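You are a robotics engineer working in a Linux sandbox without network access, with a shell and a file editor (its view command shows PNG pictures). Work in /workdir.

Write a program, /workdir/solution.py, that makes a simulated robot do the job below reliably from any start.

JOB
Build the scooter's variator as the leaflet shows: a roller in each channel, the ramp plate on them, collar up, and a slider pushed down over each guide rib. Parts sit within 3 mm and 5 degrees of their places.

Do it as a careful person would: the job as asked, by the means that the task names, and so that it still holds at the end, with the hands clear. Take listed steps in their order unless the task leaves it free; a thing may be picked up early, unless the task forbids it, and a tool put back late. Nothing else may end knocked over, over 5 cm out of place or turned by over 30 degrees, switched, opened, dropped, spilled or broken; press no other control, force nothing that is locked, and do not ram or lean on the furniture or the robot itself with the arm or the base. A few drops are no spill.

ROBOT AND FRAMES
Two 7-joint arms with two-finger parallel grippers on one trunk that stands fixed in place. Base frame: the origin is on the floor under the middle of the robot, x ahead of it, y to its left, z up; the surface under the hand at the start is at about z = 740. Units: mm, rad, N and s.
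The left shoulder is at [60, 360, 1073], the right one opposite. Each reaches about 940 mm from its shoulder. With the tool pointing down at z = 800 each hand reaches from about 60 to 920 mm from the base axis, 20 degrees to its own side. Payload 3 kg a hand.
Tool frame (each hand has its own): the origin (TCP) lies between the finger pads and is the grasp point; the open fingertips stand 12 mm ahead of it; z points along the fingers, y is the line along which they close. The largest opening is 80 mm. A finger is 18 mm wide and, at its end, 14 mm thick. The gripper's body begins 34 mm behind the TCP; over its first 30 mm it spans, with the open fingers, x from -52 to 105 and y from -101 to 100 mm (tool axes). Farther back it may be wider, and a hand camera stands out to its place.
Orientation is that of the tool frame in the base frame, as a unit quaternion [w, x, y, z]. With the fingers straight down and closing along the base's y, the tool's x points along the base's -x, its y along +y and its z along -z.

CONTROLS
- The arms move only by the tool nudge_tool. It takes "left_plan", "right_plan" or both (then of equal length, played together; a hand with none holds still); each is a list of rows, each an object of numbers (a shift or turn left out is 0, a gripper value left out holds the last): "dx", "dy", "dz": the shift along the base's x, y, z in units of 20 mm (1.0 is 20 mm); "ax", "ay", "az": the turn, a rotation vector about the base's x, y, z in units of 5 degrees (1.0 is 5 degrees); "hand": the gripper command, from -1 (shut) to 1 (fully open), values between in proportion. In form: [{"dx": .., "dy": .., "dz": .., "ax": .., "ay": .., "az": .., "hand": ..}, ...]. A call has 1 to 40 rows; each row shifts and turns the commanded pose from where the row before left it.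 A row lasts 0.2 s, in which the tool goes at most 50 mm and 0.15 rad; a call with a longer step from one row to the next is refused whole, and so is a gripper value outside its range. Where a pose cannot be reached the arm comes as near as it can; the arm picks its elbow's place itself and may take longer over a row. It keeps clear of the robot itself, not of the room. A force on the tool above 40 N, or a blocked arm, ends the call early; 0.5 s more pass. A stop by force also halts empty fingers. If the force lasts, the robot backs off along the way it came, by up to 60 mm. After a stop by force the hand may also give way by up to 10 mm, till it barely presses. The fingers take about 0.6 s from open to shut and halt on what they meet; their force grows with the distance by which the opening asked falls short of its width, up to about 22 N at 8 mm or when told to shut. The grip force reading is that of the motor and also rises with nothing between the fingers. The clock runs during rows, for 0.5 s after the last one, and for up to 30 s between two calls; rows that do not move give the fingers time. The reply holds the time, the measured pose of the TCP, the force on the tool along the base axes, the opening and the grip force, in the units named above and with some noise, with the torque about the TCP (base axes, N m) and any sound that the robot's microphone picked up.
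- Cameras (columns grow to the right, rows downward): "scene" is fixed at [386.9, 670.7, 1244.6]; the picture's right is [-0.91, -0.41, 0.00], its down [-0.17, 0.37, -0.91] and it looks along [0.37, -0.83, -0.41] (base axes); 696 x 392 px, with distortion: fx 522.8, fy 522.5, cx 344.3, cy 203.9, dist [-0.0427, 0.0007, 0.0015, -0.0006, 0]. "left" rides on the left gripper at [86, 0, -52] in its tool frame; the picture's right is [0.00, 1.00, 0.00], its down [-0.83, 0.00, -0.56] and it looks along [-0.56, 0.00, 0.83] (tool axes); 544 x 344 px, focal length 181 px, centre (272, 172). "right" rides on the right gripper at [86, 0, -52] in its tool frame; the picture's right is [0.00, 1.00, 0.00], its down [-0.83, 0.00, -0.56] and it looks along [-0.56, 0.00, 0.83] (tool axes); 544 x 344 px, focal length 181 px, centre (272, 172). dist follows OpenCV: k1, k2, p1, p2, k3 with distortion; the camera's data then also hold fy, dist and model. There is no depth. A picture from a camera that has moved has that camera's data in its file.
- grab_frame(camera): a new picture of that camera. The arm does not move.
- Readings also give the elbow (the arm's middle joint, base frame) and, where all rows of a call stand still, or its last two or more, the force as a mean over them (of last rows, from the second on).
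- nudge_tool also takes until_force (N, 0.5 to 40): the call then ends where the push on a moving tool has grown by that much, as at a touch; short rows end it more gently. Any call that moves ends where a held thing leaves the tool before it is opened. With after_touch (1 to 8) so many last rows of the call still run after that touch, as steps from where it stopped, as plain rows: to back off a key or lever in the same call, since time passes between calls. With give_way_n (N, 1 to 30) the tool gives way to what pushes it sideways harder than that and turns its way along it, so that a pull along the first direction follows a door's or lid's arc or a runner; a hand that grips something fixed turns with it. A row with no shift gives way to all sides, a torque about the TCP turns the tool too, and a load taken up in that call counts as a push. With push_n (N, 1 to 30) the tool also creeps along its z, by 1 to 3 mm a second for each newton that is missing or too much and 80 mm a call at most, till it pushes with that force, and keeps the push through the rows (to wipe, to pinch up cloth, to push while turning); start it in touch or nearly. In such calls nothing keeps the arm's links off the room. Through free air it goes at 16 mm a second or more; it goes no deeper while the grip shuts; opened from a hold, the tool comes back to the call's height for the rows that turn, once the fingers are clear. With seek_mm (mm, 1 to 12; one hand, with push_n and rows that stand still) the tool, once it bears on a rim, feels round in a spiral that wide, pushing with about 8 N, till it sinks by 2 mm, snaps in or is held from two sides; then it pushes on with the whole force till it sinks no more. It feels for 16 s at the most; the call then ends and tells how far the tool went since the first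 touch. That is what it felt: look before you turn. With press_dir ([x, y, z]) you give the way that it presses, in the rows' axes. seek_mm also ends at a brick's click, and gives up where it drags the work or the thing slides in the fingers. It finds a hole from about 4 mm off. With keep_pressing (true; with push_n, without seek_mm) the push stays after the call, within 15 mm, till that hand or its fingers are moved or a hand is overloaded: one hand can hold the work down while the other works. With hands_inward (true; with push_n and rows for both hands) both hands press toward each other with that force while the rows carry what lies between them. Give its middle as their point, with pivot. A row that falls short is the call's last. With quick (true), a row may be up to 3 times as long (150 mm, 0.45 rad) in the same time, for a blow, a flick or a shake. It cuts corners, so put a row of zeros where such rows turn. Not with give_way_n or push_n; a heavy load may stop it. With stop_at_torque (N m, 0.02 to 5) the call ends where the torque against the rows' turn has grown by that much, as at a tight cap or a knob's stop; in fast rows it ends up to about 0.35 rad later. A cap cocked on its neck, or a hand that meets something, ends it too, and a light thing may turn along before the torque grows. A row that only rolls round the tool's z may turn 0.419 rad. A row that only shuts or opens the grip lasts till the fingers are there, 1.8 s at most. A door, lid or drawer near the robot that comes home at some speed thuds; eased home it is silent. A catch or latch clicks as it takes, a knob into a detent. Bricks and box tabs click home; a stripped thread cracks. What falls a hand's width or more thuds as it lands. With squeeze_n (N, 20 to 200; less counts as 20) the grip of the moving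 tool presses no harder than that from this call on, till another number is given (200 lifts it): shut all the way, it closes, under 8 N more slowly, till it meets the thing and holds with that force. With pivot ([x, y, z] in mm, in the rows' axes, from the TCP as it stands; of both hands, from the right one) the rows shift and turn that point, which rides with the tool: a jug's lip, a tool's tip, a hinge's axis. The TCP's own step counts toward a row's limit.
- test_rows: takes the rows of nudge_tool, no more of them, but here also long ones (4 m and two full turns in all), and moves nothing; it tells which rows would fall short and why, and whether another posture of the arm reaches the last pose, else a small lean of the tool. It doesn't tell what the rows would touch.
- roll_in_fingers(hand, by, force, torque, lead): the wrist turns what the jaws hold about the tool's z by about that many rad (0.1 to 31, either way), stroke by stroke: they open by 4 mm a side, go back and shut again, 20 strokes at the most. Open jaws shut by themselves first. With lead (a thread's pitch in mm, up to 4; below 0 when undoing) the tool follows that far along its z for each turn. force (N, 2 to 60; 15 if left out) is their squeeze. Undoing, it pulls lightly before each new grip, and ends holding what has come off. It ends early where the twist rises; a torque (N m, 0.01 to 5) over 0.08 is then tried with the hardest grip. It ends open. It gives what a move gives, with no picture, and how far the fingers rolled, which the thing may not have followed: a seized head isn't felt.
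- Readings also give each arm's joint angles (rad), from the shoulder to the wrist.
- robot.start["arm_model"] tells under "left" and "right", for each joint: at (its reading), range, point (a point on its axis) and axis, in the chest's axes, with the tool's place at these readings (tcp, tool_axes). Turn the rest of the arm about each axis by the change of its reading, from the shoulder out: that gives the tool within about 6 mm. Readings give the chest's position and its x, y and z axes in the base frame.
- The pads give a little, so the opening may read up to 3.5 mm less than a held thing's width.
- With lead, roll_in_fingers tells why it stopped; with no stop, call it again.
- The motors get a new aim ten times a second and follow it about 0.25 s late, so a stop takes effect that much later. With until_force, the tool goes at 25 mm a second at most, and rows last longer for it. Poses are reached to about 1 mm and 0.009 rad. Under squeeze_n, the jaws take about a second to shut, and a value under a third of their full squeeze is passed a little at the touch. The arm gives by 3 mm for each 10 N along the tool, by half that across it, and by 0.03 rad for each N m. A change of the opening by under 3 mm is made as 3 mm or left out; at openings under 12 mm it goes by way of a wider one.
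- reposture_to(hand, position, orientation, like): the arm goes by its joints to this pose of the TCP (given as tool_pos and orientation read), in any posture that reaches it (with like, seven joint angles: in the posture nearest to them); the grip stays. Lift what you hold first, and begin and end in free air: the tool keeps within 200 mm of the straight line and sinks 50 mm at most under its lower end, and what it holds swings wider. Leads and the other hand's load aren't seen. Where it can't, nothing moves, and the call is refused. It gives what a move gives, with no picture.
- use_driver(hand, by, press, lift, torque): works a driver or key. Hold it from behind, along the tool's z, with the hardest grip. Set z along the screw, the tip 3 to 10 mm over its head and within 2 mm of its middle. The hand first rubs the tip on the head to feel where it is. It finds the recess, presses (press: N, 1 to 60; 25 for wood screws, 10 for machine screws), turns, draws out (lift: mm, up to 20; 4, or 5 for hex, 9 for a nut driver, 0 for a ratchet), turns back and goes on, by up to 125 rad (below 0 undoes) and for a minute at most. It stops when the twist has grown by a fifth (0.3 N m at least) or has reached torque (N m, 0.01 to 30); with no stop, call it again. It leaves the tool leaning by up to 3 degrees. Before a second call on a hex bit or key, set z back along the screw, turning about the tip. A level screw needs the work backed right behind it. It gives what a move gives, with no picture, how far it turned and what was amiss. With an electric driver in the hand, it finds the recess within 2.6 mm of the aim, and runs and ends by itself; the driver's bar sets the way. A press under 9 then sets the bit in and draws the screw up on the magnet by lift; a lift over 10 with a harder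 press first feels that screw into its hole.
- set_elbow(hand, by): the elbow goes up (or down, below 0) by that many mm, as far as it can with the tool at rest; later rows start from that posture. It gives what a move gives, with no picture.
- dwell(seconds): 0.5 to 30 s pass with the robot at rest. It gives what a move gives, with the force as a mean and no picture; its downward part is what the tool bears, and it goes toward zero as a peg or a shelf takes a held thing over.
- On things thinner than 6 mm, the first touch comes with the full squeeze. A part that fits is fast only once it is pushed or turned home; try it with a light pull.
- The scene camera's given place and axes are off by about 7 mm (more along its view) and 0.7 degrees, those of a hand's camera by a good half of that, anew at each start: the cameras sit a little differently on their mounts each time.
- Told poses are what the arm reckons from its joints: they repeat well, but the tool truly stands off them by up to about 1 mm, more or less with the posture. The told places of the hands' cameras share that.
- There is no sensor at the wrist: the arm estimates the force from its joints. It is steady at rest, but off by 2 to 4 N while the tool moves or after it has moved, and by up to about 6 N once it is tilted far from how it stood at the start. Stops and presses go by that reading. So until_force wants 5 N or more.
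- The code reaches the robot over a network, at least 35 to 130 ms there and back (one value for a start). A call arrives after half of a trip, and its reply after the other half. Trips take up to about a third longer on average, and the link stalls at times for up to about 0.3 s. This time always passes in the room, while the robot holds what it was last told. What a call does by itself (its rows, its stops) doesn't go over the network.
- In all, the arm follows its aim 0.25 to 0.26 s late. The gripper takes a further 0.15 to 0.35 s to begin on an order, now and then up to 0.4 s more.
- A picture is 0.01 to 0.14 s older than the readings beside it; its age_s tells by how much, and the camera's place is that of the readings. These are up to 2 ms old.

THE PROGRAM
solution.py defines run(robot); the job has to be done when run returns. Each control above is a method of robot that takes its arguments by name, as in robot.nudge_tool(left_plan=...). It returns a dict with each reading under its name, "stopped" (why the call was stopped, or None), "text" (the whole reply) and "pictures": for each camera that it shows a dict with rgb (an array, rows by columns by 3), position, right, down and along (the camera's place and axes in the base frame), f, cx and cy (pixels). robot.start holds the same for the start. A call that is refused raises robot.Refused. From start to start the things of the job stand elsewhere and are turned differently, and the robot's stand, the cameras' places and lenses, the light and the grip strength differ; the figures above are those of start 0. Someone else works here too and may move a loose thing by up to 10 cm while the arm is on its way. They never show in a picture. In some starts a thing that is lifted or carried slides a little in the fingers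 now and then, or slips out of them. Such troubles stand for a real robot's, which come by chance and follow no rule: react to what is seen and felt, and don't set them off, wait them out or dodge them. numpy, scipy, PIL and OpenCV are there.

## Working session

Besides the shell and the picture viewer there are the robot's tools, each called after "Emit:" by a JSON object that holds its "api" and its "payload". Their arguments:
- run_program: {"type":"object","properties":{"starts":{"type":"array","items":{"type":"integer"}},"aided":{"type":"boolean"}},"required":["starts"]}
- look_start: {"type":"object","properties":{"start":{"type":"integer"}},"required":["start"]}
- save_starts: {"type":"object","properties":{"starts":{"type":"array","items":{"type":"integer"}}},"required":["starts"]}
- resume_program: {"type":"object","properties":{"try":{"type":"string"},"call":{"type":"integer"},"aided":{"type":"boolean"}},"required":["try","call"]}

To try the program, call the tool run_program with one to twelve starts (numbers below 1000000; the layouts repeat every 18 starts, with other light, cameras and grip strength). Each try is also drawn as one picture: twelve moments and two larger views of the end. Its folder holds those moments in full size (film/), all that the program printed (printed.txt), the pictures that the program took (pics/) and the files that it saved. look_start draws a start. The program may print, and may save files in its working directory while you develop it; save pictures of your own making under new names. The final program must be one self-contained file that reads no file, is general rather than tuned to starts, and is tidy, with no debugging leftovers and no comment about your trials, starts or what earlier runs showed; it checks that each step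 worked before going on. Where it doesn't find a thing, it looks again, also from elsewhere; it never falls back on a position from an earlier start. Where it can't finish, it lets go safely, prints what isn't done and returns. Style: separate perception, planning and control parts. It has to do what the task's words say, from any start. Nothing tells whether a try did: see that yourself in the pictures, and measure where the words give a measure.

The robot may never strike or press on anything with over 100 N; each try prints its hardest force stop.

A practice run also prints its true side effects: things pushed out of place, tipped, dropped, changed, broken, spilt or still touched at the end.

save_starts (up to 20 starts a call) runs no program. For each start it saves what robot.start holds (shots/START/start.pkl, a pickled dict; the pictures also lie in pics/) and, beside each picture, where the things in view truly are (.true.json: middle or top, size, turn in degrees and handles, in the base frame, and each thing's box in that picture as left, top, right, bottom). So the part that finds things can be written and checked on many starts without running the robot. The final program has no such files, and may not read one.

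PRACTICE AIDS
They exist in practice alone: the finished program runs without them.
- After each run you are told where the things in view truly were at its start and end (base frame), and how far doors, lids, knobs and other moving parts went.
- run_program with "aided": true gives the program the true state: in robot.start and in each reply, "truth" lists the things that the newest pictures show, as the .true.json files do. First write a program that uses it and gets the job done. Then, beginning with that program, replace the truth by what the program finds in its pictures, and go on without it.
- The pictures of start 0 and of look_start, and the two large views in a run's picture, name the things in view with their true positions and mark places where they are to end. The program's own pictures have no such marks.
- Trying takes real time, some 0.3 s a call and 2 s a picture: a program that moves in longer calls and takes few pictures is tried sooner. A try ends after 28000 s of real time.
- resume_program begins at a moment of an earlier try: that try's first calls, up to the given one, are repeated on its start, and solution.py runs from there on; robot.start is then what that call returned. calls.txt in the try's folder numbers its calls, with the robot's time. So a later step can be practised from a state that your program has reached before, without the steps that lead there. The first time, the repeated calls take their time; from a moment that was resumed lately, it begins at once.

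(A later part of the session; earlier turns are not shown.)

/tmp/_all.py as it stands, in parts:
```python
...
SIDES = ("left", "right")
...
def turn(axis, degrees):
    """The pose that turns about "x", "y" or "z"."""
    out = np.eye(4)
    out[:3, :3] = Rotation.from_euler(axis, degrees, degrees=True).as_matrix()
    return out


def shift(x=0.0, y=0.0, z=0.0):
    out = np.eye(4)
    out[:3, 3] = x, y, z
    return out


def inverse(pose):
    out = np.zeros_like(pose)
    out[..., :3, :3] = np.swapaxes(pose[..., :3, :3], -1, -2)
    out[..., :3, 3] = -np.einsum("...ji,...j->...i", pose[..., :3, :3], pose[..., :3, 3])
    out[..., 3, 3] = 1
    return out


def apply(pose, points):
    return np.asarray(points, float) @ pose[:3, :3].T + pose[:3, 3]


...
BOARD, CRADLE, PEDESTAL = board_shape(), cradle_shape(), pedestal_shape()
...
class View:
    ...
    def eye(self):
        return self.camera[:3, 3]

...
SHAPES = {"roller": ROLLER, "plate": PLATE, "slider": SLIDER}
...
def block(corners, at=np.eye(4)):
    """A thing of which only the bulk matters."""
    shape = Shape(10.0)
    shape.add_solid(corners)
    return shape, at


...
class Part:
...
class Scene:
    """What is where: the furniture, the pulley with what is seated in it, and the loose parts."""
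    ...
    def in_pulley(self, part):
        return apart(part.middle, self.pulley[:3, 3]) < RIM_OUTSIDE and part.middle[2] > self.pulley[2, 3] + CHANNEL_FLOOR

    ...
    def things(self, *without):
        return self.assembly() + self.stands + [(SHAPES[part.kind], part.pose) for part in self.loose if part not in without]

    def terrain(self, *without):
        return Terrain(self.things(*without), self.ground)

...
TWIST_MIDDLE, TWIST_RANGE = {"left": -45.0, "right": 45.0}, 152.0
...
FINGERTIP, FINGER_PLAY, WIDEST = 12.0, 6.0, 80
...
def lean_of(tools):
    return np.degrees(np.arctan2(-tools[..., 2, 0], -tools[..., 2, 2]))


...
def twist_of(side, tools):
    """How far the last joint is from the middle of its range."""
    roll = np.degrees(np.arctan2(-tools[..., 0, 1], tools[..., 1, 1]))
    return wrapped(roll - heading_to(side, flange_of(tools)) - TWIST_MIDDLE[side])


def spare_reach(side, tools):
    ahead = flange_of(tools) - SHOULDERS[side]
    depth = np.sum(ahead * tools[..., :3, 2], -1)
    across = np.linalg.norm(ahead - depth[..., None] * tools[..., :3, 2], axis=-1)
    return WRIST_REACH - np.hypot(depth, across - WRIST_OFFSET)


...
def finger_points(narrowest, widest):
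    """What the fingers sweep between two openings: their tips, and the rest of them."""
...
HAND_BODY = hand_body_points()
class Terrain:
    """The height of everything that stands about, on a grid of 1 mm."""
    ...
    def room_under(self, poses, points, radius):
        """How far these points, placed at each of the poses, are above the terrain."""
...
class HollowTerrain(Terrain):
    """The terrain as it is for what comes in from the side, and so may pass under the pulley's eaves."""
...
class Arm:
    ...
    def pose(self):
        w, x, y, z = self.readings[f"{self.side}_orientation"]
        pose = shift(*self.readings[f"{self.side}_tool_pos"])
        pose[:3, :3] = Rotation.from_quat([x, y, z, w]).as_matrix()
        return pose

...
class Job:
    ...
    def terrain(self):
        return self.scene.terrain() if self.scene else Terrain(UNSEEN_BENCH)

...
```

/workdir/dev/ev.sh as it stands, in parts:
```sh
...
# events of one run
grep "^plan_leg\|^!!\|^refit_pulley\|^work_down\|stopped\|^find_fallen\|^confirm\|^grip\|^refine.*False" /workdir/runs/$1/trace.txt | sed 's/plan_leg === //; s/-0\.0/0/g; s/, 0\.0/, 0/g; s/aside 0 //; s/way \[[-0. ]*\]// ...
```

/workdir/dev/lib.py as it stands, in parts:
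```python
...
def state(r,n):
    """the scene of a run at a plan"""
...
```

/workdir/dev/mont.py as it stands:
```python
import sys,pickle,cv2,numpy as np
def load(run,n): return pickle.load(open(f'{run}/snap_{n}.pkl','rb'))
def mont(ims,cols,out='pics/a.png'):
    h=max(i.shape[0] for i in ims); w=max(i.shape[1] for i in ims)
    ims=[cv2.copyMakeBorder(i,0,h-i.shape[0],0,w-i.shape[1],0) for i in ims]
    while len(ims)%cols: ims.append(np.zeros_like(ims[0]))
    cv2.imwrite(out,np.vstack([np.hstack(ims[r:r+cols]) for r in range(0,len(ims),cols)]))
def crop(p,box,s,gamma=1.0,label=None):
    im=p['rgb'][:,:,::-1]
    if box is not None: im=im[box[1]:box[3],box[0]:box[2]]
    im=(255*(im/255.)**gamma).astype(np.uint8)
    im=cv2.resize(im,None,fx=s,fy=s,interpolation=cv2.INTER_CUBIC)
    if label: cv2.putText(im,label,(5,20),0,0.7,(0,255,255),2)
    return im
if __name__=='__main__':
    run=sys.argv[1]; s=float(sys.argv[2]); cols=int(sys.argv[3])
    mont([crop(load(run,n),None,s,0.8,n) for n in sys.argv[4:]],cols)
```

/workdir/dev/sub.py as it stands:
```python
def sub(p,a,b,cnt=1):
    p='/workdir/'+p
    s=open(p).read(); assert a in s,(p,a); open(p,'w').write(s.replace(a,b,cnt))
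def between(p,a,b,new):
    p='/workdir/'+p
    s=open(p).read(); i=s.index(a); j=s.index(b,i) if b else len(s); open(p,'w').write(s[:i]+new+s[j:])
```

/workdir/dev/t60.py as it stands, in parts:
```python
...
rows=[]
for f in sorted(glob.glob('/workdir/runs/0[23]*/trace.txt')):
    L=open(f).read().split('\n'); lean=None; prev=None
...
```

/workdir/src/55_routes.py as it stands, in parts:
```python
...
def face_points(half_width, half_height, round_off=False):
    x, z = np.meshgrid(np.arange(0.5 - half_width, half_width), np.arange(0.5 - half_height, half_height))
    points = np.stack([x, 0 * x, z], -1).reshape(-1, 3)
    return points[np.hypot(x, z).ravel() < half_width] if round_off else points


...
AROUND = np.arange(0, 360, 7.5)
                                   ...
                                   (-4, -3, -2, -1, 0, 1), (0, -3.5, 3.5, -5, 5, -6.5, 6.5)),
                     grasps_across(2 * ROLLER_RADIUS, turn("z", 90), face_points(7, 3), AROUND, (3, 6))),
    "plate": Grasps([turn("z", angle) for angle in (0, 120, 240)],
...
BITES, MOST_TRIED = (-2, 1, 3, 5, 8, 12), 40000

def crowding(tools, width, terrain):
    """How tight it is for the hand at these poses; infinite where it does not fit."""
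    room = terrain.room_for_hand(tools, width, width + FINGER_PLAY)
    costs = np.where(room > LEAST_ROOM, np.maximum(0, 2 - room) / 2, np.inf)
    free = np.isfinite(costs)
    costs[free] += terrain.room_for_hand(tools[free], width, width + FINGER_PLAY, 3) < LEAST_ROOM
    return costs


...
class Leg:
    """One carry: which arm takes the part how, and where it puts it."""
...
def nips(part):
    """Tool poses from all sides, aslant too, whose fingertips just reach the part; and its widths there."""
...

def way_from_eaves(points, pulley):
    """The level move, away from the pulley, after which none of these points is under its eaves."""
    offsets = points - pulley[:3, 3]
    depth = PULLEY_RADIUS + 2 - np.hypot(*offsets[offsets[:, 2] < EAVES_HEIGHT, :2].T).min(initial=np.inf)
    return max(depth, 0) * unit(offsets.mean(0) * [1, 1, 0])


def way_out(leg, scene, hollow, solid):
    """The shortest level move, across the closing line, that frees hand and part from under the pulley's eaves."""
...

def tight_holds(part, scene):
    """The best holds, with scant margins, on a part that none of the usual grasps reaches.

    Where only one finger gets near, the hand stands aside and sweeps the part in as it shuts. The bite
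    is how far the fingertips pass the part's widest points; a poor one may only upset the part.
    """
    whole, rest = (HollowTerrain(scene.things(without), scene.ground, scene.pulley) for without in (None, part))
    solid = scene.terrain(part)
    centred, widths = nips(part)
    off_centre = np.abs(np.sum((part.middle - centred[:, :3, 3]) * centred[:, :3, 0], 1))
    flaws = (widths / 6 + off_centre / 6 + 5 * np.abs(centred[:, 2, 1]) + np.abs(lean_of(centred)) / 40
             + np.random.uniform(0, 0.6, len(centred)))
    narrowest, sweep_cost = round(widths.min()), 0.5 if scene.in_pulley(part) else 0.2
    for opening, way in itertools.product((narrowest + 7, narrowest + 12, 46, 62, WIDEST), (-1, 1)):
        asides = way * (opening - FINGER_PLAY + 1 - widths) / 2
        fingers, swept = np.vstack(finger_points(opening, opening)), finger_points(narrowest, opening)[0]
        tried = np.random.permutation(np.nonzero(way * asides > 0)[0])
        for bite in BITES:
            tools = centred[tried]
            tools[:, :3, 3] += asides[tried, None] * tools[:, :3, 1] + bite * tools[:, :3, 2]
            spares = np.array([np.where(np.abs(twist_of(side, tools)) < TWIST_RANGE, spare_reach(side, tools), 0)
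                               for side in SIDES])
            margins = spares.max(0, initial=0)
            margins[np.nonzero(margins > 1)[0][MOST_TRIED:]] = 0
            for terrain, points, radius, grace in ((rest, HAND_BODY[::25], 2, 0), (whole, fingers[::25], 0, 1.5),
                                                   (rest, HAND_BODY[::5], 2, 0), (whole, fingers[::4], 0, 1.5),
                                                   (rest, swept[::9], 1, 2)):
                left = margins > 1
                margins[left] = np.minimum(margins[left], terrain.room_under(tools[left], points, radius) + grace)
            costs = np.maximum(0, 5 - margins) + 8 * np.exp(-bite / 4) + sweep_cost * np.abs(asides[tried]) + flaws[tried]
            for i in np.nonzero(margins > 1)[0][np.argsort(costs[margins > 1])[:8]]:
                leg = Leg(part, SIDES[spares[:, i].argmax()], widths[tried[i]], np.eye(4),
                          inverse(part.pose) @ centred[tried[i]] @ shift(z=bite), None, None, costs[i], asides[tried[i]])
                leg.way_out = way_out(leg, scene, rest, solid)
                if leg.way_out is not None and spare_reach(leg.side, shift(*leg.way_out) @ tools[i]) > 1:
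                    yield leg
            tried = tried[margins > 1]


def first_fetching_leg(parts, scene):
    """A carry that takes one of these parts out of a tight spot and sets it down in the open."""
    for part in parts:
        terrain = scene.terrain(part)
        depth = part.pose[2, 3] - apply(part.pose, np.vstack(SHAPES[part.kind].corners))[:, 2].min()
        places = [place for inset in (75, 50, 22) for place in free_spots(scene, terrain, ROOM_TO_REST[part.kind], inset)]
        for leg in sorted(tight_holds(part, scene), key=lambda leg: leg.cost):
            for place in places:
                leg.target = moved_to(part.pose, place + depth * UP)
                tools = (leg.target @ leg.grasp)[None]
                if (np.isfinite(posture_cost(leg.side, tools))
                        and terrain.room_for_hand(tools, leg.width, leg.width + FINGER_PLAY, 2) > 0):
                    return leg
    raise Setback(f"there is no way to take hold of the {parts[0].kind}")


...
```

```bash
cd /workdir; grep -n "nips\|BITES\|MOST_TRIED\|finger_points" src/*.py | cut -c1-150; grep -h "^plan_leg" runs/0[23]*/trace.txt | grep -c . ; for d in runs/0[23]*; do awk -v d=$(basename $d) '/^  #/{n=$1} /^plan_leg/{print d, n, $0}' $d/trace.txt 2>/dev/null; done | grep "seat None" | grep -v "aside -\?0 .*way \[[-0. ]*\] *$" | sed 's/plan_leg === //; s/-0\.0/0/g; s/, 0\.0/, 0/g' | grep "aside" | cut -c1-210 | tail -70
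```

```text
src/50_planning.py:74:def finger_points(narrowest, widest):
src/50_planning.py:137:        tips, fingers = finger_points(round(narrowest), round(widest))
src/55_routes.py:60:BITES, MOST_TRIED = (-2, 1, 3, 5, 8, 12), 40000
src/55_routes.py:152:def nips(part):
src/55_routes.py:184:    hand = np.vstack([HAND_BODY, *finger_points(round(leg.opening), round(leg.opening))])
src/55_routes.py:201:    centred, widths = nips(part)
src/55_routes.py:208:        fingers, swept = np.vstack(finger_points(opening, opening)), finger_points(narrowest, opening)[0]
src/55_routes.py:210:        for bite in BITES:
src/55_routes.py:216:            margins[np.nonzero(margins > 1)[0][MOST_TRIED:]] = 0
700
032_start36 #614 slider left w12 aside 0 from ([669.4, -51.4, 763.1], [125.5, 0, 180.0]) seat None cost 39.5 lean -38->53 target [616.  70. 762.] way [0. 0. 0.] (11.7s)
032_start36 #634 slider left w12 aside 0 from ([614.8, 70.1, 762.7], [-91.7, 0, -90.0]) seat None cost 24.4 lean -37->53 target [616. -10. 762.] way [0. 0. 0.] (10.6s)
032_start36 #654 slider left w12 aside 0 from ([615.6, -9.8, 762.7], [-90.1, 0, 0]) seat None cost 10.2 lean -0->-0 target [616. -10. 762.] way [0. 0. 0.] (10.9s)
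032_start41 #274 slider right w17 aside 0 from ([760.8, -248.3, 747.3], [129.3, -90.0, 0]) seat None cost 26.3 lean -0->-0 target [616.  10. 760.] way [0. 0. 0.] (6.4s)
032_start41 #294 slider left w17 aside 0 from ([617.6, 10.6, 761.2], [-0.4, -90.0, 0]) seat None cost 21.2 lean 45->-45 target [616.  10. 763.] way [0. 0. 0.] (6.7s)
032_start44 #172 roller left w14 aside 0 from ([799.2, 54.2, 769.2], [90.2, 0, 0]) seat None cost 14.4 lean 5->-0 target [719.  -1. 770.] way [0. 0. 0.] (7.2s)
032_start44 #303 slider right w12 aside 0 from ([564.4, -407.5, 749.1], [108.1, 0, -90.0]) seat None cost 19.0 lean 45->-45 target [616.  10. 763.] way [0. 0. 0.] (6.5s)
032_start46 #275 slider right w21 aside 10 from ([887.0, -46.1, 763.3], [-33.8, 0, 0]) seat None cost 6.2 lean -38->-38 target [668.  -1. 763.] way [ 0.  0. -0.] (11.3s)
032_start47 #282 slider left w14 aside -30 from ([859.6, -20.4, 762.8], [-97.3, 0, 0]) seat None cost 10.4 lean -24->-24 target [669. -10. 763.] way [ 0. -0. -0.] (9.1s)
032_start47 #331 slider left w21 aside -27 from ([868.0, 4.4, 760.4], [-113.7, -90.0, 0]) seat None cost 8.0 lean -32->-32 target [669. -10. 760.] way [ 0.  0. -0.] (9.9s)
032_start47 #351 slider right w17 aside 0 from ([672.7, -9.7, 761.2], [-133.6, -90.0, 0]) seat None cost 26.6 lean -0->0 target [616. -10. 760.] way [0. 0. 0.] (5.9s)
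032_start47 #371 slider left w17 aside 0 from ([616.9, -9.8, 760.7], [29.6, -90.0, 0]) seat None cost 21.2 lean -45->45 target [616. -10. 763.] way [0. 0. 0.] (6.4s)
032_start49 #217 roller left w14 aside 0 from ([798.9, 104.8, 768.6], [89.1, 0, 0]) seat None cost 13.8 lean -0->0 target [719.  -5. 769.] way [0. 0. 0.] (7.4s)
032_start49 #257 roller left w14 aside 0 from ([798.8, -5.4, 768.7], [89.7, 0, 0]) seat None cost 16.0 lean 25->0 target [720.  -5. 769.] way [0. 0. 0.] (6.6s)
032_start49 #480 slider right w17 aside 0 from ([908.3, -230.6, 746.3], [17.9, 90.0, 0]) seat None cost 33.3 lean -30->-30 target [616.  20. 759.] way [0. 0. 0.] (6.3s)
032_start49 #499 slider right w17 aside 0 from ([616.6, 19.9, 759.7], [149.7, 90.0, 0]) seat None cost 20.4 lean -45->45 target [616.  20. 762.] way [0. 0. 0.] (6.9s)
032_start52 #275 slider left w14 aside 30 from ([868.8, 43.4, 762.9], [-125.4, 0, 0]) seat None cost 9.6 lean 29->29 target [669.  10. 763.] way [ 0. -0.  0.] (8.9s)
032_start52 #323 slider left w19 aside -28 from ([878.9, 51.7, 760.7], [-120.8, -90.0, 0]) seat None cost 8.3 lean -29->-29 target [669.  10. 760.] way [ 0. -0. -0.] (8.8s)
032_start52 #345 slider right w17 aside 0 from ([668.3, 10.7, 760.8], [-110.9, -90.0, 0]) seat None cost 26.5 lean 0->0 target [616.  10. 760.] way [0. 0. 0.] (6.0s)
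032_start52 #364 slider left w17 aside 0 from ([615.7, 10.5, 761.1], [59.7, -90.0, 0]) seat None cost 21.2 lean -45->45 target [616.  10. 763.] way [0. 0. 0.] (5.8s)
032_start53 #355 slider left w17 aside 0 from ([586.2, 21.2, 749.5], [175.7, 0, 90.0]) seat None cost 25.0 lean -0->-0 target [617. -90. 763.] way [0. 0. 0.] (6.4s)
032_start53 #374 slider left w12 aside 0 from ([638.7, -17.0, 763.1], [66.1, 0, 0]) seat None cost 9.2 lean 0->-0 target [617. -10. 763.] way [0. 0. 0.] (6.0s)
032_start53 #416 slider right w12 aside 0 from ([616.7, -91.3, 763.2], [-89.4, 0, 90.0]) seat None cost 20.1 lean 45->-45 target [617. -10. 763.] way [0. 0. 0.] (6.6s)
032_start61 #282 slider right w17 aside 0 from ([575.3, -67.3, 746.4], [-3.5, -90.0, 0]) seat None cost 21.2 lean 45->-45 target [616.  -9. 762.] way [0. 0. 0.] (6.1s)
032_start61 #322 slider right w17 aside 0 from ([569.6, -0.3, 746.5], [-2.2, -90.0, 0]) seat None cost 21.2 lean 45->-45 target [616.  -9. 762.] way [0. 0. 0.] (5.9s)
034_start100 #316 slider right w21 aside 18 from ([886.9, -46.4, 763.4], [-33.2, 0, 0]) seat None cost 6.5 lean -33->-33 target [669.  -0. 763.] way [ 0.  0. -0.] (11.5s)
034_start100 #335 slider right w17 aside 0 from ([657.9, 0.8, 760.8], [-159.2, -89.8, 116.9]) seat None cost 20.9 lean -45->45 target [616.  -0. 763.] way [0. 0. 0.] (6.6s)
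034_start101 #327 slider left w14 aside -31 from ([859.7, -20.1, 761.8], [-96.6, 0, 0]) seat None cost 10.2 lean -24->-24 target [669. -10. 762.] way [ 0. -0. -0.] (9.5s)
034_start101 #377 slider left w20 aside 2 from ([870.8, 3.9, 760.0], [-106.4, -90.0, 0]) seat None cost 9.7 lean -32->-32 target [669. -10. 760.] way [ 0. -0. -0.] (9.3s)
034_start101 #399 slider right w17 aside 0 from ([668.7, -9.5, 760.7], [-98.6, -90.0, 0]) seat None cost 26.5 lean 0->0 target [616. -10. 760.] way [0. 0. 0.] (6.4s)
034_start101 #419 slider left w17 aside 0 from ([616.1, -9.0, 759.9], [29.2, -90.0, 0]) seat None cost 21.2 lean -45->45 target [616. -10. 762.] way [0. 0. 0.] (6.9s)
034_start106 #289 slider left w14 aside 30 from ([868.1, 40.6, 762.8], [-125.9, 0, 0]) seat None cost 9.4 lean 31->31 target [669.   9. 762.] way [ 0. -0.  0.] (8.4s)
034_start106 #332 slider left w20 aside -10 from ([887.8, 67.8, 760.2], [-127.6, 90.0, 0]) seat None cost 8.1 lean -32->-32 target [669.   9. 760.] way [ 0. -0. -0.] (10.2s)
034_start106 #358 slider left w17 aside 0 from ([669.1, 8.6, 760.7], [-107.4, 90.0, 0]) seat None cost 21.2 lean -45->45 target [616.   9. 762.] way [0. 0. 0.] (6.1s)
034_start107 #182 roller left w14 aside 0 from ([799.2, 154.7, 768.6], [90.1, 0, 0]) seat None cost 14.3 lean 0->0 target [719.  45. 769.] way [0. 0. 0.] (7.0s)
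034_start107 #275 slider left w17 aside 0 from ([585.8, 21.1, 749.2], [176.5, 0, 90.0]) seat None cost 25.0 lean -0->-0 target [616.  70. 763.] way [0. 0. 0.] (6.3s)
034_start107 #295 slider left w12 aside 0 from ([638.2, -17.2, 762.7], [66.4, 0, 0]) seat None cost 9.2 lean 0->-0 target [616. -10. 763.] way [0. 0. 0.] (5.7s)
034_start107 #335 slider right w12 aside 0 from ([615.1, 70.4, 763.0], [-89.6, 0, 90.0]) seat None cost 20.1 lean 45->-45 target [616. -10. 763.] way [0. 0. 0.] (6.4s)
034_start108 #482 slider left w12 aside 0 from ([762.3, 83.7, 763.1], [178.9, 0, 0]) seat None cost 10.2 lean -0->-0 target [616. -10. 762.] way [0. 0. 0.] (6.6s)
035_start112 #275 slider right w12 aside 0 from ([771.6, -20.4, 763.6], [23.2, 0, 0]) seat None cost 13.6 lean 15->15 target [616.  10. 763.] way [0. 0. 0.] (7.1s)
035_start113 #280 slider right w17 aside 0 from ([760.2, -248.4, 746.8], [129.0, -90.0, 0]) seat None cost 26.3 lean 0->-0 target [616.  10. 760.] way [0. 0. 0.] (6.6s)
035_start113 #300 slider left w17 aside 0 from ([616.9, 10.9, 760.6], [-0.4, -90.0, 0]) seat None cost 21.2 lean 38->-53 target [616.  10. 762.] way [0. 0. 0.] (7.3s)
035_start114 #186 roller left w14 aside 0 from ([798.5, 154.4, 768.4], [90.8, 0, 0]) seat None cost 13.7 lean 0->-0 target [718.  44. 768.] way [0. 0. 0.] (6.2s)
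035_start115 #294 slider right w17 aside 0 from ([574.7, -68.1, 746.6], [-3.9, -90.0, 0]) seat None cost 21.2 lean 45->-45 target [616. -10. 763.] way [0. 0. 0.] (6.8s)
035_start116 #183 roller left w14 aside 0 from ([799.2, 54.6, 768.7], [89.5, 0, 0]) seat None cost 14.4 lean 5->0 target [719.  -1. 769.] way [0. 0. 0.] (7.1s)
035_start116 #305 slider right w12 aside 0 from ([564.2, -407.6, 749.2], [108.3, 0, -90.0]) seat None cost 19.0 lean 45->-45 target [616.  10. 762.] way [0. 0. 0.] (7.7s)
035_start118 #292 slider right w21 aside 18 from ([887.7, -45.5, 763.0], [-33.0, 0, 0]) seat None cost 6.3 lean -32->-32 target [669.  -0. 763.] way [ 0.  0. -0.] (11.1s)
035_start119 #132 roller right w22 aside 1 from ([790.9, -37.0, 802.2], [-160.0, -6.7, 56.6]) seat None cost 11.4 lean -0->-0 target [669. -50. 765.] way [0. 0. 0.] (5.3s)
035_start119 #256 roller right w18 aside 1 from ([668.3, -47.2, 761.1], [150.0, 0, 90.0]) seat None cost 4.1 lean 0->0 target [669. -10. 761.] way [-0. -0.  0.] (37.5s)
035_start119 #275 roller left w18 aside 0 from ([668.3, -10.4, 761.5], [15.0, 0, 90.0]) seat None cost 31.5 lean 38->-53 target [616. 110. 763.] way [0. 0. 0.] (7.0s)
035_start119 #415 slider right w17 aside 0 from ([615.9, -219.8, 761.2], [-75.6, -90.0, 0]) seat None cost 20.2 lean -45->45 target [616. -10. 763.] way [0. 0. 0.] (6.1s)
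035_start119 #453 slider left w14 aside -30 from ([859.4, -20.7, 763.2], [-96.9, 0, 0]) seat None cost 10.0 lean -24->-24 target [669. -10. 763.] way [ 0. -0. -0.] (9.6s)
035_start119 #504 slider left w18 aside -29 from ([869.8, -13.4, 778.3], [0.4, 3.0, 93.5]) seat None cost 6.5 lean -34->-34 target [669. -10. 764.] way [ 0. -0. -0.] (21.6s)
035_start119 #546 slider left w19 aside -19 from ([866.0, -7.1, 760.3], [-97.5, -90.0, 0]) seat None cost 12.0 lean -27->-27 target [669. -10. 760.] way [ 0. -0. -0.] (9.4s)
035_start119 #596 slider left w21 aside -27 from ([886.2, 13.9, 761.0], [-126.9, -90.0, 0]) seat None cost 8.0 lean -44->-44 target [669. -10. 760.] way [ 0.  0. -0.] (10.8s)
035_start120 #238 roller left w14 aside 0 from ([797.2, 120.1, 763.5], [90.4, 0, 0]) seat None cost 14.0 lean 0->0 target [719.  45. 769.] way [0. 0. 0.] (7.0s)
035_start120 #301 roller left w17 aside -1 from ([776.2, 38.2, 761.0], [135.0, 0, 90.0]) seat None cost 4.1 lean 0->0 target [669.  69. 761.] way [ 0.  0. -0.] (28.3s)
035_start120 #320 roller left w18 aside 1 from ([669.7, 70.0, 761.1], [90.0, 0, 90.0]) seat None cost 4.0 lean -0->-0 target [669.  29. 761.] way [-0.  0. -0.] (53.4s)
035_start120 #341 roller left w18 aside 1 from ([668.5, 30.1, 760.9], [135.0, 0, 90.0]) seat None cost 4.1 lean -0->-0 target [669.  29. 761.] way [ 0.  0. -0.] (46.7s)
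035_start120 #361 roller left w18 aside -1 from ([668.9, 29.2, 760.8], [60.0, 0, 90.0]) seat None cost 4.1 lean 0->0 target [669. -11. 761.] way [-0. -0.  0.] (46.4s)
035_start120 #383 roller left w18 aside 0 from ([668.9, -11.1, 761.3], [105.0, 0, 90.0]) seat None cost 31.3 lean 37->-53 target [616.  29. 763.] way [0. 0. 0.] (7.2s)
035_start120 #506 slider left w17 aside 0 from ([868.2, 68.3, 763.5], [10.2, 0, 0]) seat None cost 16.1 lean 30->30 target [616. -11. 763.] way [0. 0. 0.] (6.8s)
035_start121 #173 roller left w14 aside 0 from ([799.3, 104.4, 769.4], [90.3, 0, 0]) seat None cost 13.8 lean 0->-0 target [720.  -6. 770.] way [0. 0. 0.] (7.2s)
035_start121 #341 slider right w17 aside 0 from ([908.7, -230.8, 746.7], [19.7, 90.0, 0]) seat None cost 33.6 lean -30->-30 target [616.  20. 760.] way [0. 0. 0.] (6.6s)
035_start121 #361 slider right w17 aside 0 from ([615.8, 19.7, 760.6], [149.5, 90.0, 0]) seat None cost 20.4 lean -45->45 target [616.  20. 762.] way [0. 0. 0.] (6.4s)
035_start124 #340 slider left w14 aside -21 from ([868.8, 41.6, 763.0], [-125.5, 0, 0]) seat None cost 6.1 lean -27->-27 target [669.  10. 763.] way [ 0. -0. -0.] (9.4s)
035_start124 #390 slider left w18 aside -11 from ([879.4, 48.9, 771.6], [-122.4, -88.4, 2.2]) seat None cost 6.5 lean -29->-29 target [669.  10. 760.] way [ 0. -0. -0.] (19.4s)
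035_start124 #434 slider left w19 aside -28 from ([882.2, 51.2, 760.1], [-120.5, -90.0, 0]) seat None cost 8.0 lean -33->-33 target [669.  10. 760.] way [ 0. -0. -0.] (10.3s)
035_start124 #483 slider left w16 aside -30 from ([914.2, 77.7, 748.9], [53.1, 0, -90.0]) seat None cost 9.7 lean -44->-44 target [669.  10. 763.] way [ 0. -0. -0.] (9.3s)
035_start124 #502 slider right w12 aside 0 from ([670.8, 9.9, 763.1], [58.3, 0, -90.0]) seat None cost 20.1 lean -45->45 target [616.  10. 763.] way [0. 0. 0.] (6.8s)
```

```bash
cd /workdir; cp src/55_routes.py /tmp/55_grid.py; python - <<'EOF'
import sys; sys.path.insert(0,'dev')
from sub import *
R='src/55_routes.py'
sub(R,'face_points(7, 3), AROUND, (3, 6))','face_points(7, 3), AROUND, (1, 3, 6))')
sub(R,'BITES, MOST_TRIED = (-2, 1, 3, 5, 8, 12), 40000\n','''# A tight hold is set by roll, lean, tilt, an offset along the pads, the bite, and how far the hand stands aside.
HOLD_LIMITS = np.array([(-360, -50, -27, -7, -2, -31), (360, 50, 27, 7, 12, 31)])
# The rounds of the search for one: how many holds are tried, how widely they scatter, how coarse the hand is.
HOLD_ROUNDS = ((30000, 0.08, 25), (4000, 0.05, 12), (4000, 0.04, 8), (3000, 0.03, 6), (2000, 0.02, 4),
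               (2000, 0.012, 3), (1000, 0.008, 2), (1000, 0, 1))
''')
between(R,'def nips(part):','def way_from_eaves','''def nips(part, settings):
    """For each setting the tool's pose, centred on the part, the part's width, and how poor that hold is.

    The bite is how far the fingertips pass the points at which the part has about its full width.
    """
    bulk = apply(part.pose, np.vstack(SHAPES[part.kind].corners[:1 if part.kind == "plate" else None]))
    axes = Rotation.from_euler("ZYX", settings[:, :3], degrees=True).as_matrix() * [-1, 1, -1]
    offsets, bites, asides = settings[:, 3:].T
    onsets = (4.5 * np.minimum(s * axes[..., 1], [1, 1, 0]) + axes[..., 2] for s in (-1, 1))
    a, b = (np.einsum("ni,nij->jn", bulk[(onset @ bulk.T).argmin(1)], axes) for onset in onsets)
    across = axes[..., 1] @ bulk.T
    origins = np.c_[(a[0] + b[0]) / 2 + offsets, (across.min(1) + across.max(1)) / 2,
                    np.maximum(a[2], b[2]) - FINGERTIP + bites]
    tools = np.tile(np.eye(4), (len(settings), 1, 1))
    tools[:, :3, :3], tools[:, :3, 3] = axes, np.einsum("nij,nj->ni", axes, origins)
    widths, middles = np.ptp(across, axis=1), inverse(tools)[:, :3] @ np.append(part.middle, 1)
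    escape = np.maximum(0, np.maximum(middles[:, 2] - 10, np.abs(middles[:, 0]) - 5))
    return tools, widths, (8 * np.exp(-bites / 4) + 3 * np.maximum(0, np.abs(a[0] - b[0]) / 2 + np.abs(offsets) - 6)
                           + (0.08 + 0.04 * escape) * np.abs(asides) + (widths + np.abs(middles[:, 0])) / 6
                           + 5 * np.abs(axes[:, 2, 1]) + np.abs(lean_of(tools)) / 40)


def shifted_along_y(tools, lengths):
    shifted = tools.copy()
    shifted[:, :3, 3] += lengths[:, None] * tools[:, :3, 1]
    return shifted


def scant_room(tools, widths, openings, whole, rest, coarseness):
    """How far the hand could go down from each pose: open, in the whole terrain, and as it shuts, in the rest."""
    tip, upper = (points[:len(points) // 2:coarseness] for points in finger_points(0, 0))
    rooms = [rest.room_under(tools, HAND_BODY[::coarseness], 2)]
    for hands in (tools, tools @ turn("z", 180)):
        rooms.append(whole.room_under(shifted_along_y(hands, openings / 2), np.vstack([tip, upper]), 0) + 1.2)
        rooms += [rest.room_under(shifted_along_y(hands, gaps / 2), tip[::2], 1) + 2
                  for gaps in (widths, (widths + openings) / 2)]
    return np.min(rooms, 0)


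def spare_reaches(tools):
    """For each arm and pose, the reach that is left; twisting the last joint too far counts against it."""
    return np.array([np.minimum(spare_reach(side, tools), (TWIST_RANGE - np.abs(twist_of(side, tools))) / 4)
                     for side in SIDES])


''')
between(R,'def tight_holds(part, scene):','def first_fetching_leg','''def tight_holds(part, scene):
    """The best holds, with scant margins, on a part that none of the usual grasps reaches.

    Where only one finger gets near, the hand stands aside and sweeps the part in as it shuts. The search
    scatters holds ever more closely about the best few from each direction.
    """
    whole, rest = (HollowTerrain(scene.things(without), scene.ground, scene.pulley) for without in (None, part))
    settings = np.random.uniform(*HOLD_LIMITS, (HOLD_ROUNDS[0][0], 6))
    settings[::2, 5] = 0
    for count, scatter, coarseness in HOLD_ROUNDS:
        settings = settings[:count]
        centred, widths, costs = nips(part, settings)
        asides = np.copysign(np.minimum(np.abs(settings[:, 5]), (WIDEST - FINGER_PLAY - widths) / 2), settings[:, 5])
        tools = shifted_along_y(centred, asides)
        spares = spare_reaches(tools)
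        margins = np.minimum(spares.max(0), scant_room(tools, widths, widths + FINGER_PLAY + 2 * np.abs(asides),
                                                       whole, rest, coarseness))
        costs += np.maximum(0, 4 - margins) + 2 * np.maximum(0, 1.5 - margins) + 0.4 * np.abs(asides) * scene.in_pulley(part)
        order = np.argsort(costs)
        groups = (settings[order, 0] % 360 // 20 * 3 + np.sign(np.trunc(asides[order] / 6))).astype(int)
        best = order[np.sort(np.concatenate([np.nonzero(groups == group)[0][:3] for group in np.unique(groups)]))]
        best = best[:max(count // 30, 40)]
        settings = np.vstack([settings[best], np.clip(np.random.normal(
            np.resize(settings[best], (4000, 6)), scatter * np.array([150, 100, 54, 28, 28, 62])), *HOLD_LIMITS)])
    solid = scene.terrain(part)
    for i in best[margins[best] > 1]:
        leg = Leg(part, SIDES[spares[:, i].argmax()], widths[i], np.eye(4), inverse(part.pose) @ centred[i],
                  None, None, costs[i], asides[i])
        leg.way_out = way_out(leg, scene, rest, solid)
        if leg.way_out is not None and spare_reach(leg.side, shift(*leg.way_out) @ tools[i]) > 1:
            yield leg


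''')
EOF
cd dev; python -c "
from lib import *
print(len(HAND_BODY),[len(p) for p in finger_points(0,0)])"
cat > t71.py <<'EOF'
from lib import *
# compares the searches for tight holds on stored states
import re,time
cases=[]
for d in sorted(glob.glob('/workdir/runs/0[23]*')):
    if not os.path.exists(d+'/trace.txt'): continue
    n=0
    for l in open(d+'/trace.txt'):
        m=re.match(r'  #(\d+)',l)
        if m: n=int(m[1])
        m=re.match(r'plan_leg === (\w+) (\w+) w(\d+) aside (\S+) from \(\[(.*?)\].*seat None cost (\S+) lean (\S+)->(\S+) target \[(.*?)\]',l)
        if m and float(m[9].split()[0])>660 and m[7].replace('-0','0')==m[8].replace('-0','0') and abs(float(m[9].split()[0])-719)>4 and os.path.exists(f'{d}/state_{n:03d}.pkl'):
            b=os.path.basename(d); cases.append((b[:3]+'_'+b.split('start')[1],n,m[1],[float(x) for x in m[5].split(',')],m[2],m[4],m[6]))
seen=[]; out=[]
for c in cases:
    if any(c[2]==s[2] and np.linalg.norm(np.subtract(c[3],s[3]))<4 for s in seen): continue
    seen.append(c)
    try:
        sc=state(c[0],c[1])
    except Exception as e: print(c[0],'skip',repr(e)[:50]); continue
    part=min(sc.loose,key=lambda p:np.linalg.norm(p.pose[:3,3]-c[3]))
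    print(c,flush=True); out.append((c,sc.board,sc.pulley,sc.ground.heights.astype(np.float16),sc.seated,[(p.kind,p.pose,p.exact) for p in sc.loose],sc.loose.index(part),[('c' if s is CRADLE else s.corners[0],p) for s,p in sc.stands]))
    pickle.dump(out,open('tight.pkl','wb'))
EOF
timeout 560 python -u t71.py | cut -c1-150
```

```text
1580 [768, 198]
('020_3', 79, 'roller', [745.2, -63.9, 802.3], 'right', '-1', '13.2')
('020_3', 185, 'roller', [770.0, -23.0, 802.9], 'left', '1', '11.7')
('020_3', 496, 'roller', [744.8, -42.7, 802.9], 'right', '1', '12.0')
('020_3', 671, 'roller', [797.7, -10.5, 763.9], 'left', '3', '5.0')
('020_3', 713, 'roller', [751.5, -9.2, 764.2], 'right', '-3', '4.8')
('021_3', 242, 'roller', [675.6, 27.5, 761.9], 'left', '-3', '4.2')
('022_23', 302, 'slider', [786.8, 81.5, 810.5], 'left', '1', '5.2')
('022_23', 400, 'slider', [787.0, 81.6, 825.4], 'left', '3', '3.4')
('022_28', 277, 'slider', [886.9, -45.8, 762.4], 'right', '-18', '6.3')
('022_29', 293, 'slider', [860.4, -21.9, 762.6], 'left', '-21', '11.4')
('022_29', 341, 'slider', [866.1, -10.3, 760.3], 'left', '-28', '11.6')
('022_29', 476, 'slider', [788.9, -18.3, 811.0], 'left', '3', '5.1')
('022_34', 270, 'slider', [868.4, 41.1, 762.7], 'left', '-21', '8.8')
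026_28 skip Setback('the pulley is not in sight')
026_28 skip Setback('the pulley is not in sight')
('029_17', 239, 'roller', [768.0, -23.9, 809.3], 'left', '-3', '4.3')
('029_17', 528, 'plate', [769.8, -50.0, 807.5], 'right', '3', '5.9')
('029_8', 537, 'plate', [768.7, -148.8, 807.2], 'right', '-23', '13.5')
('030_13', 238, 'roller', [752.7, -50.8, 763.6], 'right', '-1', '4.1')
('030_17', 419, 'slider', [638.2, -152.4, 763.1], 'right', '0', '4.4')
('030_17', 499, 'slider', [642.6, -50.6, 763.1], 'right', '-1', '4.3')
('030_8', 198, 'roller', [792.1, -163.1, 802.8], 'right', '1', '12.6')
('032_36', 396, 'slider', [828.0, -24.9, 762.4], 'right', '-29', '23.1')
('032_36', 530, 'slider', [810.2, -3.0, 762.7], 'left', '3', '7.9')
('032_36', 551, 'slider', [818.8, -31.6, 761.7], 'left', '-2', '14.7')
('032_36', 593, 'slider', [669.3, 27.5, 763.0], 'left', '-1', '4.1')
('032_47', 331, 'slider', [868.0, 4.4, 760.4], 'left', '-27', '8.0')
('032_52', 323, 'slider', [878.9, 51.7, 760.7], 'left', '-28', '8.3')
('034_106', 332, 'slider', [887.8, 67.8, 760.2], 'left', '-10', '8.1')
('035_119', 132, 'roller', [790.9, -37.0, 802.2], 'right', '1', '11.4')
('035_119', 256, 'roller', [668.3, -47.2, 761.1], 'right', '1', '4.1')
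('035_119', 504, 'slider', [869.8, -13.4, 778.3], 'left', '-29', '6.5')
('035_119', 596, 'slider', [886.2, 13.9, 761.0], 'left', '-27', '8.0')
('035_120', 301, 'roller', [776.2, 38.2, 761.0], 'left', '-1', '4.1')
('035_120', 320, 'roller', [669.7, 70.0, 761.1], 'left', '1', '4.0')
('035_120', 341, 'roller', [668.5, 30.1, 760.9], 'left', '1', '4.1')
('035_124', 390, 'slider', [879.4, 48.9, 771.6], 'left', '-11', '6.5')
('035_124', 483, 'slider', [914.2, 77.7, 748.9], 'left', '-30', '9.7')
```

```bash
cd /workdir/dev; cat > t72.py <<'EOF'
import os; os.environ["OMP_NUM_THREADS"]=os.environ["OPENBLAS_NUM_THREADS"]="1"
import glob,pickle,sys,time
exec(''.join(open(f).read() for f in sorted(glob.glob(sys.argv[1]+'/[0-8]*.py'))))
def load(case):
    c,board,pulley,H,seated,loose,k,stands=case
    sc=Scene.__new__(Scene); sc.board,sc.pulley,sc.seated=board,pulley,seated
    sc.ground=Terrain([]); h=H.astype(np.float32); 
    for z in (board[2,3],board[2,3]-14): h[np.abs(h-z)<0.6]=z
    sc.ground.heights=h
    sc.loose=[Part(*p) for p in loose]; sc.stands=[(CRADLE,p) if isinstance(s,str) else block(s,p) for s,p in stands]
    return c,sc,sc.loose[k]
if __name__=='__main__':
  C=pickle.load(open('tight.pkl','rb'))
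  for j in (eval(sys.argv[2])):
    c,sc,part=load(C[j]); t=time.process_time()
    H=sorted(tight_holds(part,sc),key=lambda l:l.cost); s='%2d %s %s n%3d %2.0fs'%(j,c[2][0],np.round(c[3]).astype(int),len(H),time.process_time()-t)
    for l in H[:1]:
        T=l.picking_pose
        s+=' %s c%.1f w%.0f as%3.0f %s in%s sp%.0f way%.0f'%(l.side[0],l.cost,l.width,l.aside,np.round(Rotation.from_matrix(T[:3,:3]*[-1,1,-1]).as_euler('ZYX',degrees=True)).astype(int),inverse(l.grasp)[:3,3].round().astype(int),spare_reach(l.side,T),np.linalg.norm(l.way_out))
    print(s,flush=True)
EOF
(timeout 570 python -u t72.py /tmp/src_before_tilt "[0,1,2,3,6,8,9,10,11,12,13,14,15,19,20,21,22,24,25,26,27,30,35]" > /tmp/a.txt &  timeout 570 python -u t72.py ../src "[0,1,2,3,6,8,9,10,11,12,13,14,15,19,20,21,22,24,25,26,27,30,35]" > /tmp/b.txt 2>&1; wait); paste -d'\n' /tmp/a.txt /tmp/b.txt
```

```text
 0 r [745 -64 802] n167  5s r c13.9 w22 as -1 [-156    6    0] in[-5  0 11] sp75 way0
 0 r [745 -64 802] n 18  1s r c11.7 w22 as  1 [ 21 -11   0] in[ 5  0 10] sp91 way0
 1 r [770 -23 803] n134  4s r c12.9 w22 as -1 [87  6 -3] in[-4  0  9] sp19 way0
 1 r [770 -23 803] n 29  1s r c11.7 w22 as  0 [84  5 -1] in[-2  0 10] sp13 way0
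 2 r [745 -43 803] n176  4s r c11.6 w22 as  1 [165  -2   0] in[-2  0  8] sp45 way0
 2 r [745 -43 803] n 27  1s r c10.7 w22 as -0 [164   0   0] in[-3  0  9] sp48 way0
 3 r [798 -10 764] n395  4s l c5.0 w14 as  3 [84 40  0] in[ 2  0 13] sp8 way22
 3 r [798 -10 764] n 38  1s l c5.1 w15 as -5 [-102  -33    2] in[-1  0 11] sp5 way22
 6 s [787  82 810] n406 16s l c5.6 w19 as -0 [69  0  0] in[ 0  0 15] sp28 way0
 6 s [787  82 810] n 40  1s l c5.0 w18 as  0 [63 10  1] in[ 0  0 15] sp20 way0
 8 s [887 -46 762] n271  4s r c6.5 w21 as 18 [-174   32    0] in[ 1  0 11] sp6 way0
 8 s [887 -46 762] n 34  1s r c6.5 w21 as 19 [-178   32    1] in[0 0 9] sp4 way0
 9 s [860 -22 763] n 82  2s l c11.3 w14 as-21 [180  24  12] in[-1 -1 19] sp3 way0
 9 s [860 -22 763] n  7  1s l c17.1 w16 as -6 [176  25  22] in[-1 -1 19] sp4 way0
10 s [866 -10 760] n114  3s l c11.3 w19 as-28 [-177   27    3] in[ 0  1 14] sp2 way0
10 s [866 -10 760] n 12  1s l c14.1 w19 as -2 [178  28  16] in[-2  0 16] sp2 way0
11 s [789 -18 811] n389 14s r c5.8 w18 as -0 [63 -1  0] in[ 0  0 15] sp5 way0
11 s [789 -18 811] n 40  1s r c5.6 w20 as  0 [-168    3    1] in[-1  0 14] sp11 way0
12 s [868  41 763] n137  2s l c9.0 w14 as-21 [153  25   6] in[-1  0 15] sp2 way0
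12 s [868  41 763] n  1  1s l c17.5 w15 as-27 [157  27   5] in[-5  0 11] sp2 way0
13 r [768 -24 809] n456 10s r c4.5 w15 as  0 [87  1 -3] in[-2  0 12] sp30 way0
13 r [768 -24 809] n 40  1s l c4.8 w16 as  0 [-94   0   2] in[ 1  0 12] sp5 way0
14 p [770 -50 808] n480 45s r c6.2 w28 as -1 [48  0  0] in[ 0  0 19] sp31 way0
14 p [770 -50 808] n 40  1s r c5.7 w28 as -0 [34  0  0] in[ 0  0 18] sp32 way0
15 p [ 769 -149  807] n466 43s r c6.5 w28 as  1 [153  -3   0] in[ 0  0 19] sp59 way0
15 p [ 769 -149  807] n 40  1s r c5.8 w28 as  0 [87  1  2] in[ 0  0 18] sp60 way0
19 r [ 792 -163  803] n148  5s r c11.8 w22 as  1 [147   3   0] in[2 0 9] sp56 way0
19 r [ 792 -163  803] n 19  1s r c10.8 w22 as  1 [146   3   0] in[2 0 9] sp57 way0
20 s [828 -25 762] n  9  2s r c22.8 w18 as-29 [ 18 -10   6] in[ 2  0 20] sp3 way0
20 s [828 -25 762] n  4  1s l c13.2 w15 as -0 [ 37   4 -26] in[ 5  1 17] sp5 way0
21 s [810  -3 763] n294  3s l c8.2 w21 as 10 [90 43  0] in[-3  0  7] sp15 way22
21 s [810  -3 763] n 40  1s l c7.3 w17 as -0 [ 47   9 -14] in[ 0 -1 13] sp5 way0
22 s [819 -32 762] n 45  2s l c13.2 w16 as 21 [72 45 -9] in[ 2  0 21] sp2 way34
22 s [819 -32 762] n  0  1s
24 s [868   4 760] n161  3s l c7.9 w21 as-27 [-174   33    0] in[-7  1  9] sp6 way0
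24 s [868   4 760] n 26  1s l c10.8 w22 as-13 [-174   33    4] in[-7  1 11] sp3 way0
25 s [879  52 761] n156  3s l c8.0 w19 as-28 [159  29   0] in[-1  0 11] sp5 way0
25 s [879  52 761] n  5  1s l c10.4 w19 as-27 [160  27   1] in[-2  0 10] sp2 way0
26 s [888  68 760] n222  3s l c8.1 w20 as-10 [162  33   0] in[-6 -1  9] sp6 way0
26 s [888  68 760] n 25  1s l c7.7 w20 as -6 [160  31   1] in[-4 -1  9] sp4 way0
27 r [791 -37 802] n171  5s r c11.6 w22 as  1 [36 -4  0] in[-1  0  8] sp23 way0
27 r [791 -37 802] n 18  1s r c10.4 w22 as  0 [32 -1  0] in[-2  0  9] sp11 way0
30 s [886  14 761] n221  3s l c8.0 w21 as-27 [-177   42    0] in[-5  1  9] sp6 way0
30 s [886  14 761] n 35  1s l c8.5 w21 as-26 [-178   40    0] in[-4  1  9] sp4 way0
35 s [914  78 749] n131  2s l c9.6 w16 as-30 [171  43   0] in[-3  1 17] sp5 way0
35 s [914  78 749] n 21  1s l c12.4 w18 as  0 [-179   39   14] in[ 1  2 18] sp2 way0
```

```bash
cd /workdir; python - <<'EOF'
import sys; sys.path.insert(0,'dev')
from sub import *
R='src/55_routes.py'
between(R,'# A tight hold is set by','\n\n\ndef crowding','''# A tight hold is set by roll, lean, tilt, an offset along the pads, the bite, and how far the hand stands aside.
HOLD_LIMITS = np.array([(-90, -50, -27, -7, -2, -31), (450, 50, 27, 7, 12, 31)])''')
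sub(R,'rest.room_under(tools, HAND_BODY[::coarseness], 2)','rest.room_under(tools, HAND_BODY[::coarseness], 1)')
between(R,'def tight_holds(part, scene):','def first_fetching_leg','''def evolve(tribes, rate, generations):
    """Differential evolution within each tribe of settings; gives the tribes and their members, the best first."""
    def rated(settings):
        return rate(settings.reshape(-1, settings.shape[-1])).reshape(settings.shape[:2])

    costs, size, rows = rated(tribes), tribes.shape[1], np.arange(len(tribes))[:, None]
    for _ in range(generations):
        leaders = tribes[rows, np.argsort(costs)[:, np.random.randint(size // 4, size=size)]]
        steps = leaders - tribes + tribes[:, np.random.permutation(size)] - tribes[:, np.random.permutation(size)]
        trials = np.clip(tribes + np.random.uniform(0.4, 0.9, (size, 1)) * steps, *HOLD_LIMITS)
        trial_costs = rated(trials)
        tribes, costs = np.where((trial_costs < costs)[..., None], trials, tribes), np.minimum(costs, trial_costs)
    return tribes[rows, np.argsort(costs)][np.argsort(costs.min(1))]


def tight_holds(part, scene):
    """The best holds, with scant margins, on a part that none of the usual grasps reaches.

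    Where only one finger gets near, the hand stands aside and sweeps the part in as it shuts.
    """
    whole, rest = (HollowTerrain(scene.things(without), scene.ground, scene.pulley) for without in (None, part))

    def weigh(settings, coarseness):
        centred, widths, costs = nips(part, settings)
        asides = np.copysign(np.minimum(np.abs(settings[:, 5]), (WIDEST - FINGER_PLAY - widths) / 2), settings[:, 5])
        tools, openings = shifted_along_y(centred, asides), widths + FINGER_PLAY + 2 * np.abs(asides)
        spares = spare_reaches(tools)
        margins = np.minimum(spares.max(0), scant_room(tools, widths, openings, whole, rest, coarseness))
        costs += np.maximum(0, 4 - margins) / 2 + 4 * np.maximum(0, 1.5 - margins) + np.abs(asides) * scene.in_pulley(part)
        return costs, margins, spares.argmax(0), widths, centred, asides

    tribes = np.random.uniform(*HOLD_LIMITS, (48, 32, 6))
    tribes[..., 0] = np.linspace(0, 360, len(tribes))[:, None] + np.random.uniform(-20, 20, tribes.shape[:2])
    tribes[::2, :, 5] = 0
    for count, coarseness in ((48, 9), (32, 5), (20, 3), (12, 1)):
        tribes = evolve(tribes[:count], lambda settings: weigh(settings, coarseness)[0], 20)
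    solid = scene.terrain(part)
    for cost, margin, side, width, tool, aside in zip(*weigh(np.vstack(tribes[:, ::8]), 1)):
        leg = Leg(part, SIDES[side], width, np.eye(4), inverse(part.pose) @ tool, None, None, cost, aside)
        leg.way_out = way_out(leg, scene, rest, solid) if margin > 0.8 else None
        if leg.way_out is not None and spare_reach(leg.side, shift(*leg.way_out) @ leg.picking_pose) > 0.8:
            yield leg


''')
EOF
cd dev; (timeout 570 python -u t72.py ../src "[0,1,2,3,6,8,9,9,10,10,11,12,12]" > /tmp/a.txt 2>&1 &  timeout 570 python -u t72.py ../src "[13,14,15,19,20,21,22,22,24,25,26,27,30,35]" > /tmp/b.txt 2>&1; wait); cat /tmp/a.txt /tmp/b.txt
```

```text
 0 r [745 -64 802] n 48  3s r c9.2 w22 as  0 [-156    0    0] in[-3  0  9] sp56 way0
 1 r [770 -23 803] n 48  3s r c9.5 w22 as  0 [85  0  0] in[-2  0  8] sp20 way0
 2 r [745 -43 803] n 16  3s r c9.2 w22 as  0 [163   0   0] in[-3  0  9] sp48 way0
 3 r [798 -10 764] n 48  3s l c4.6 w14 as  0 [-99 -35   2] in[-2  0 11] sp4 way22
 6 s [787  82 810] n 48  3s l c4.3 w17 as  0 [60  0  0] in[ 0  0 14] sp28 way0
 8 s [887 -46 762] n 10  3s r c6.0 w21 as  9 [-176   34   -1] in[-1  0  9] sp4 way0
 9 s [860 -22 763] n 23  3s l c13.8 w19 as  0 [-14 -32 -27] in[ 5  2 15] sp2 way0
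 9 s [860 -22 763] n 35  3s l c12.4 w16 as -7 [175  26  20] in[-1 -1 18] sp2 way0
10 s [866 -10 760] n 32  3s l c10.5 w19 as  0 [177  29  16] in[-2  0 14] sp2 way0
10 s [866 -10 760] n 31  3s l c10.6 w19 as  0 [177  29  15] in[-2  0 15] sp2 way0
11 s [789 -18 811] n 48  2s r c4.7 w17 as  0 [58 -1  0] in[ 0  0 14] sp4 way0
12 s [868  41 763] n  9  3s l c12.6 w14 as-18 [153  26   8] in[-1 -1 14] sp1 way0
12 s [868  41 763] n  8  2s l c9.9 w16 as-29 [159  26   5] in[-4  0 10] sp2 way0
13 r [768 -24 809] n 48  3s r c3.9 w14 as  0 [91  0  0] in[-3  0 13] sp23 way0
14 p [770 -50 808] n 48  3s r c5.5 w28 as  0 [69  0  0] in[ 0  0 18] sp32 way0
15 p [ 769 -149  807] n 48  3s r c5.7 w28 as  0 [115  -1   1] in[ 0  0 18] sp61 way0
19 r [ 792 -163  803] n  7  3s r c12.6 w20 as  0 [-60   2  18] in[ 4  0 16] sp104 way0
20 s [828 -25 762] n  8  3s l c9.2 w15 as  0 [ 37   4 -24] in[ 3  1 14] sp2 way0
21 s [810  -3 763] n 48  3s l c6.3 w18 as  0 [ 53   3 -12] in[ 2 -1 11] sp5 way0
22 s [819 -32 762] n  6  2s l c11.2 w15 as -0 [ 72  50 -16] in[ 4  0 19] sp2 way28
22 s [819 -32 762] n  7  3s l c9.7 w15 as  0 [ 73  50 -16] in[ 4  0 19] sp2 way28
24 s [868   4 760] n 28  3s l c8.2 w21 as-26 [-170   30    0] in[ 0  1 10] sp3 way0
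25 s [879  52 761] n 17  3s l c8.6 w19 as-20 [159  28   2] in[-1  0 10] sp3 way0
26 s [888  68 760] n 24  2s l c7.0 w20 as -0 [157  30   0] in[-3 -1  7] sp2 way0
27 r [791 -37 802] n 25  3s r c8.7 w22 as  0 [37  0  0] in[-1  0  8] sp7 way0
30 s [886  14 761] n 38  2s l c7.9 w21 as-19 [179  38   0] in[ 0  1 10] sp3 way0
35 s [914  78 749] n 24  3s l c9.5 w17 as -0 [173  42  10] in[ 0  2 16] sp2 way0
```

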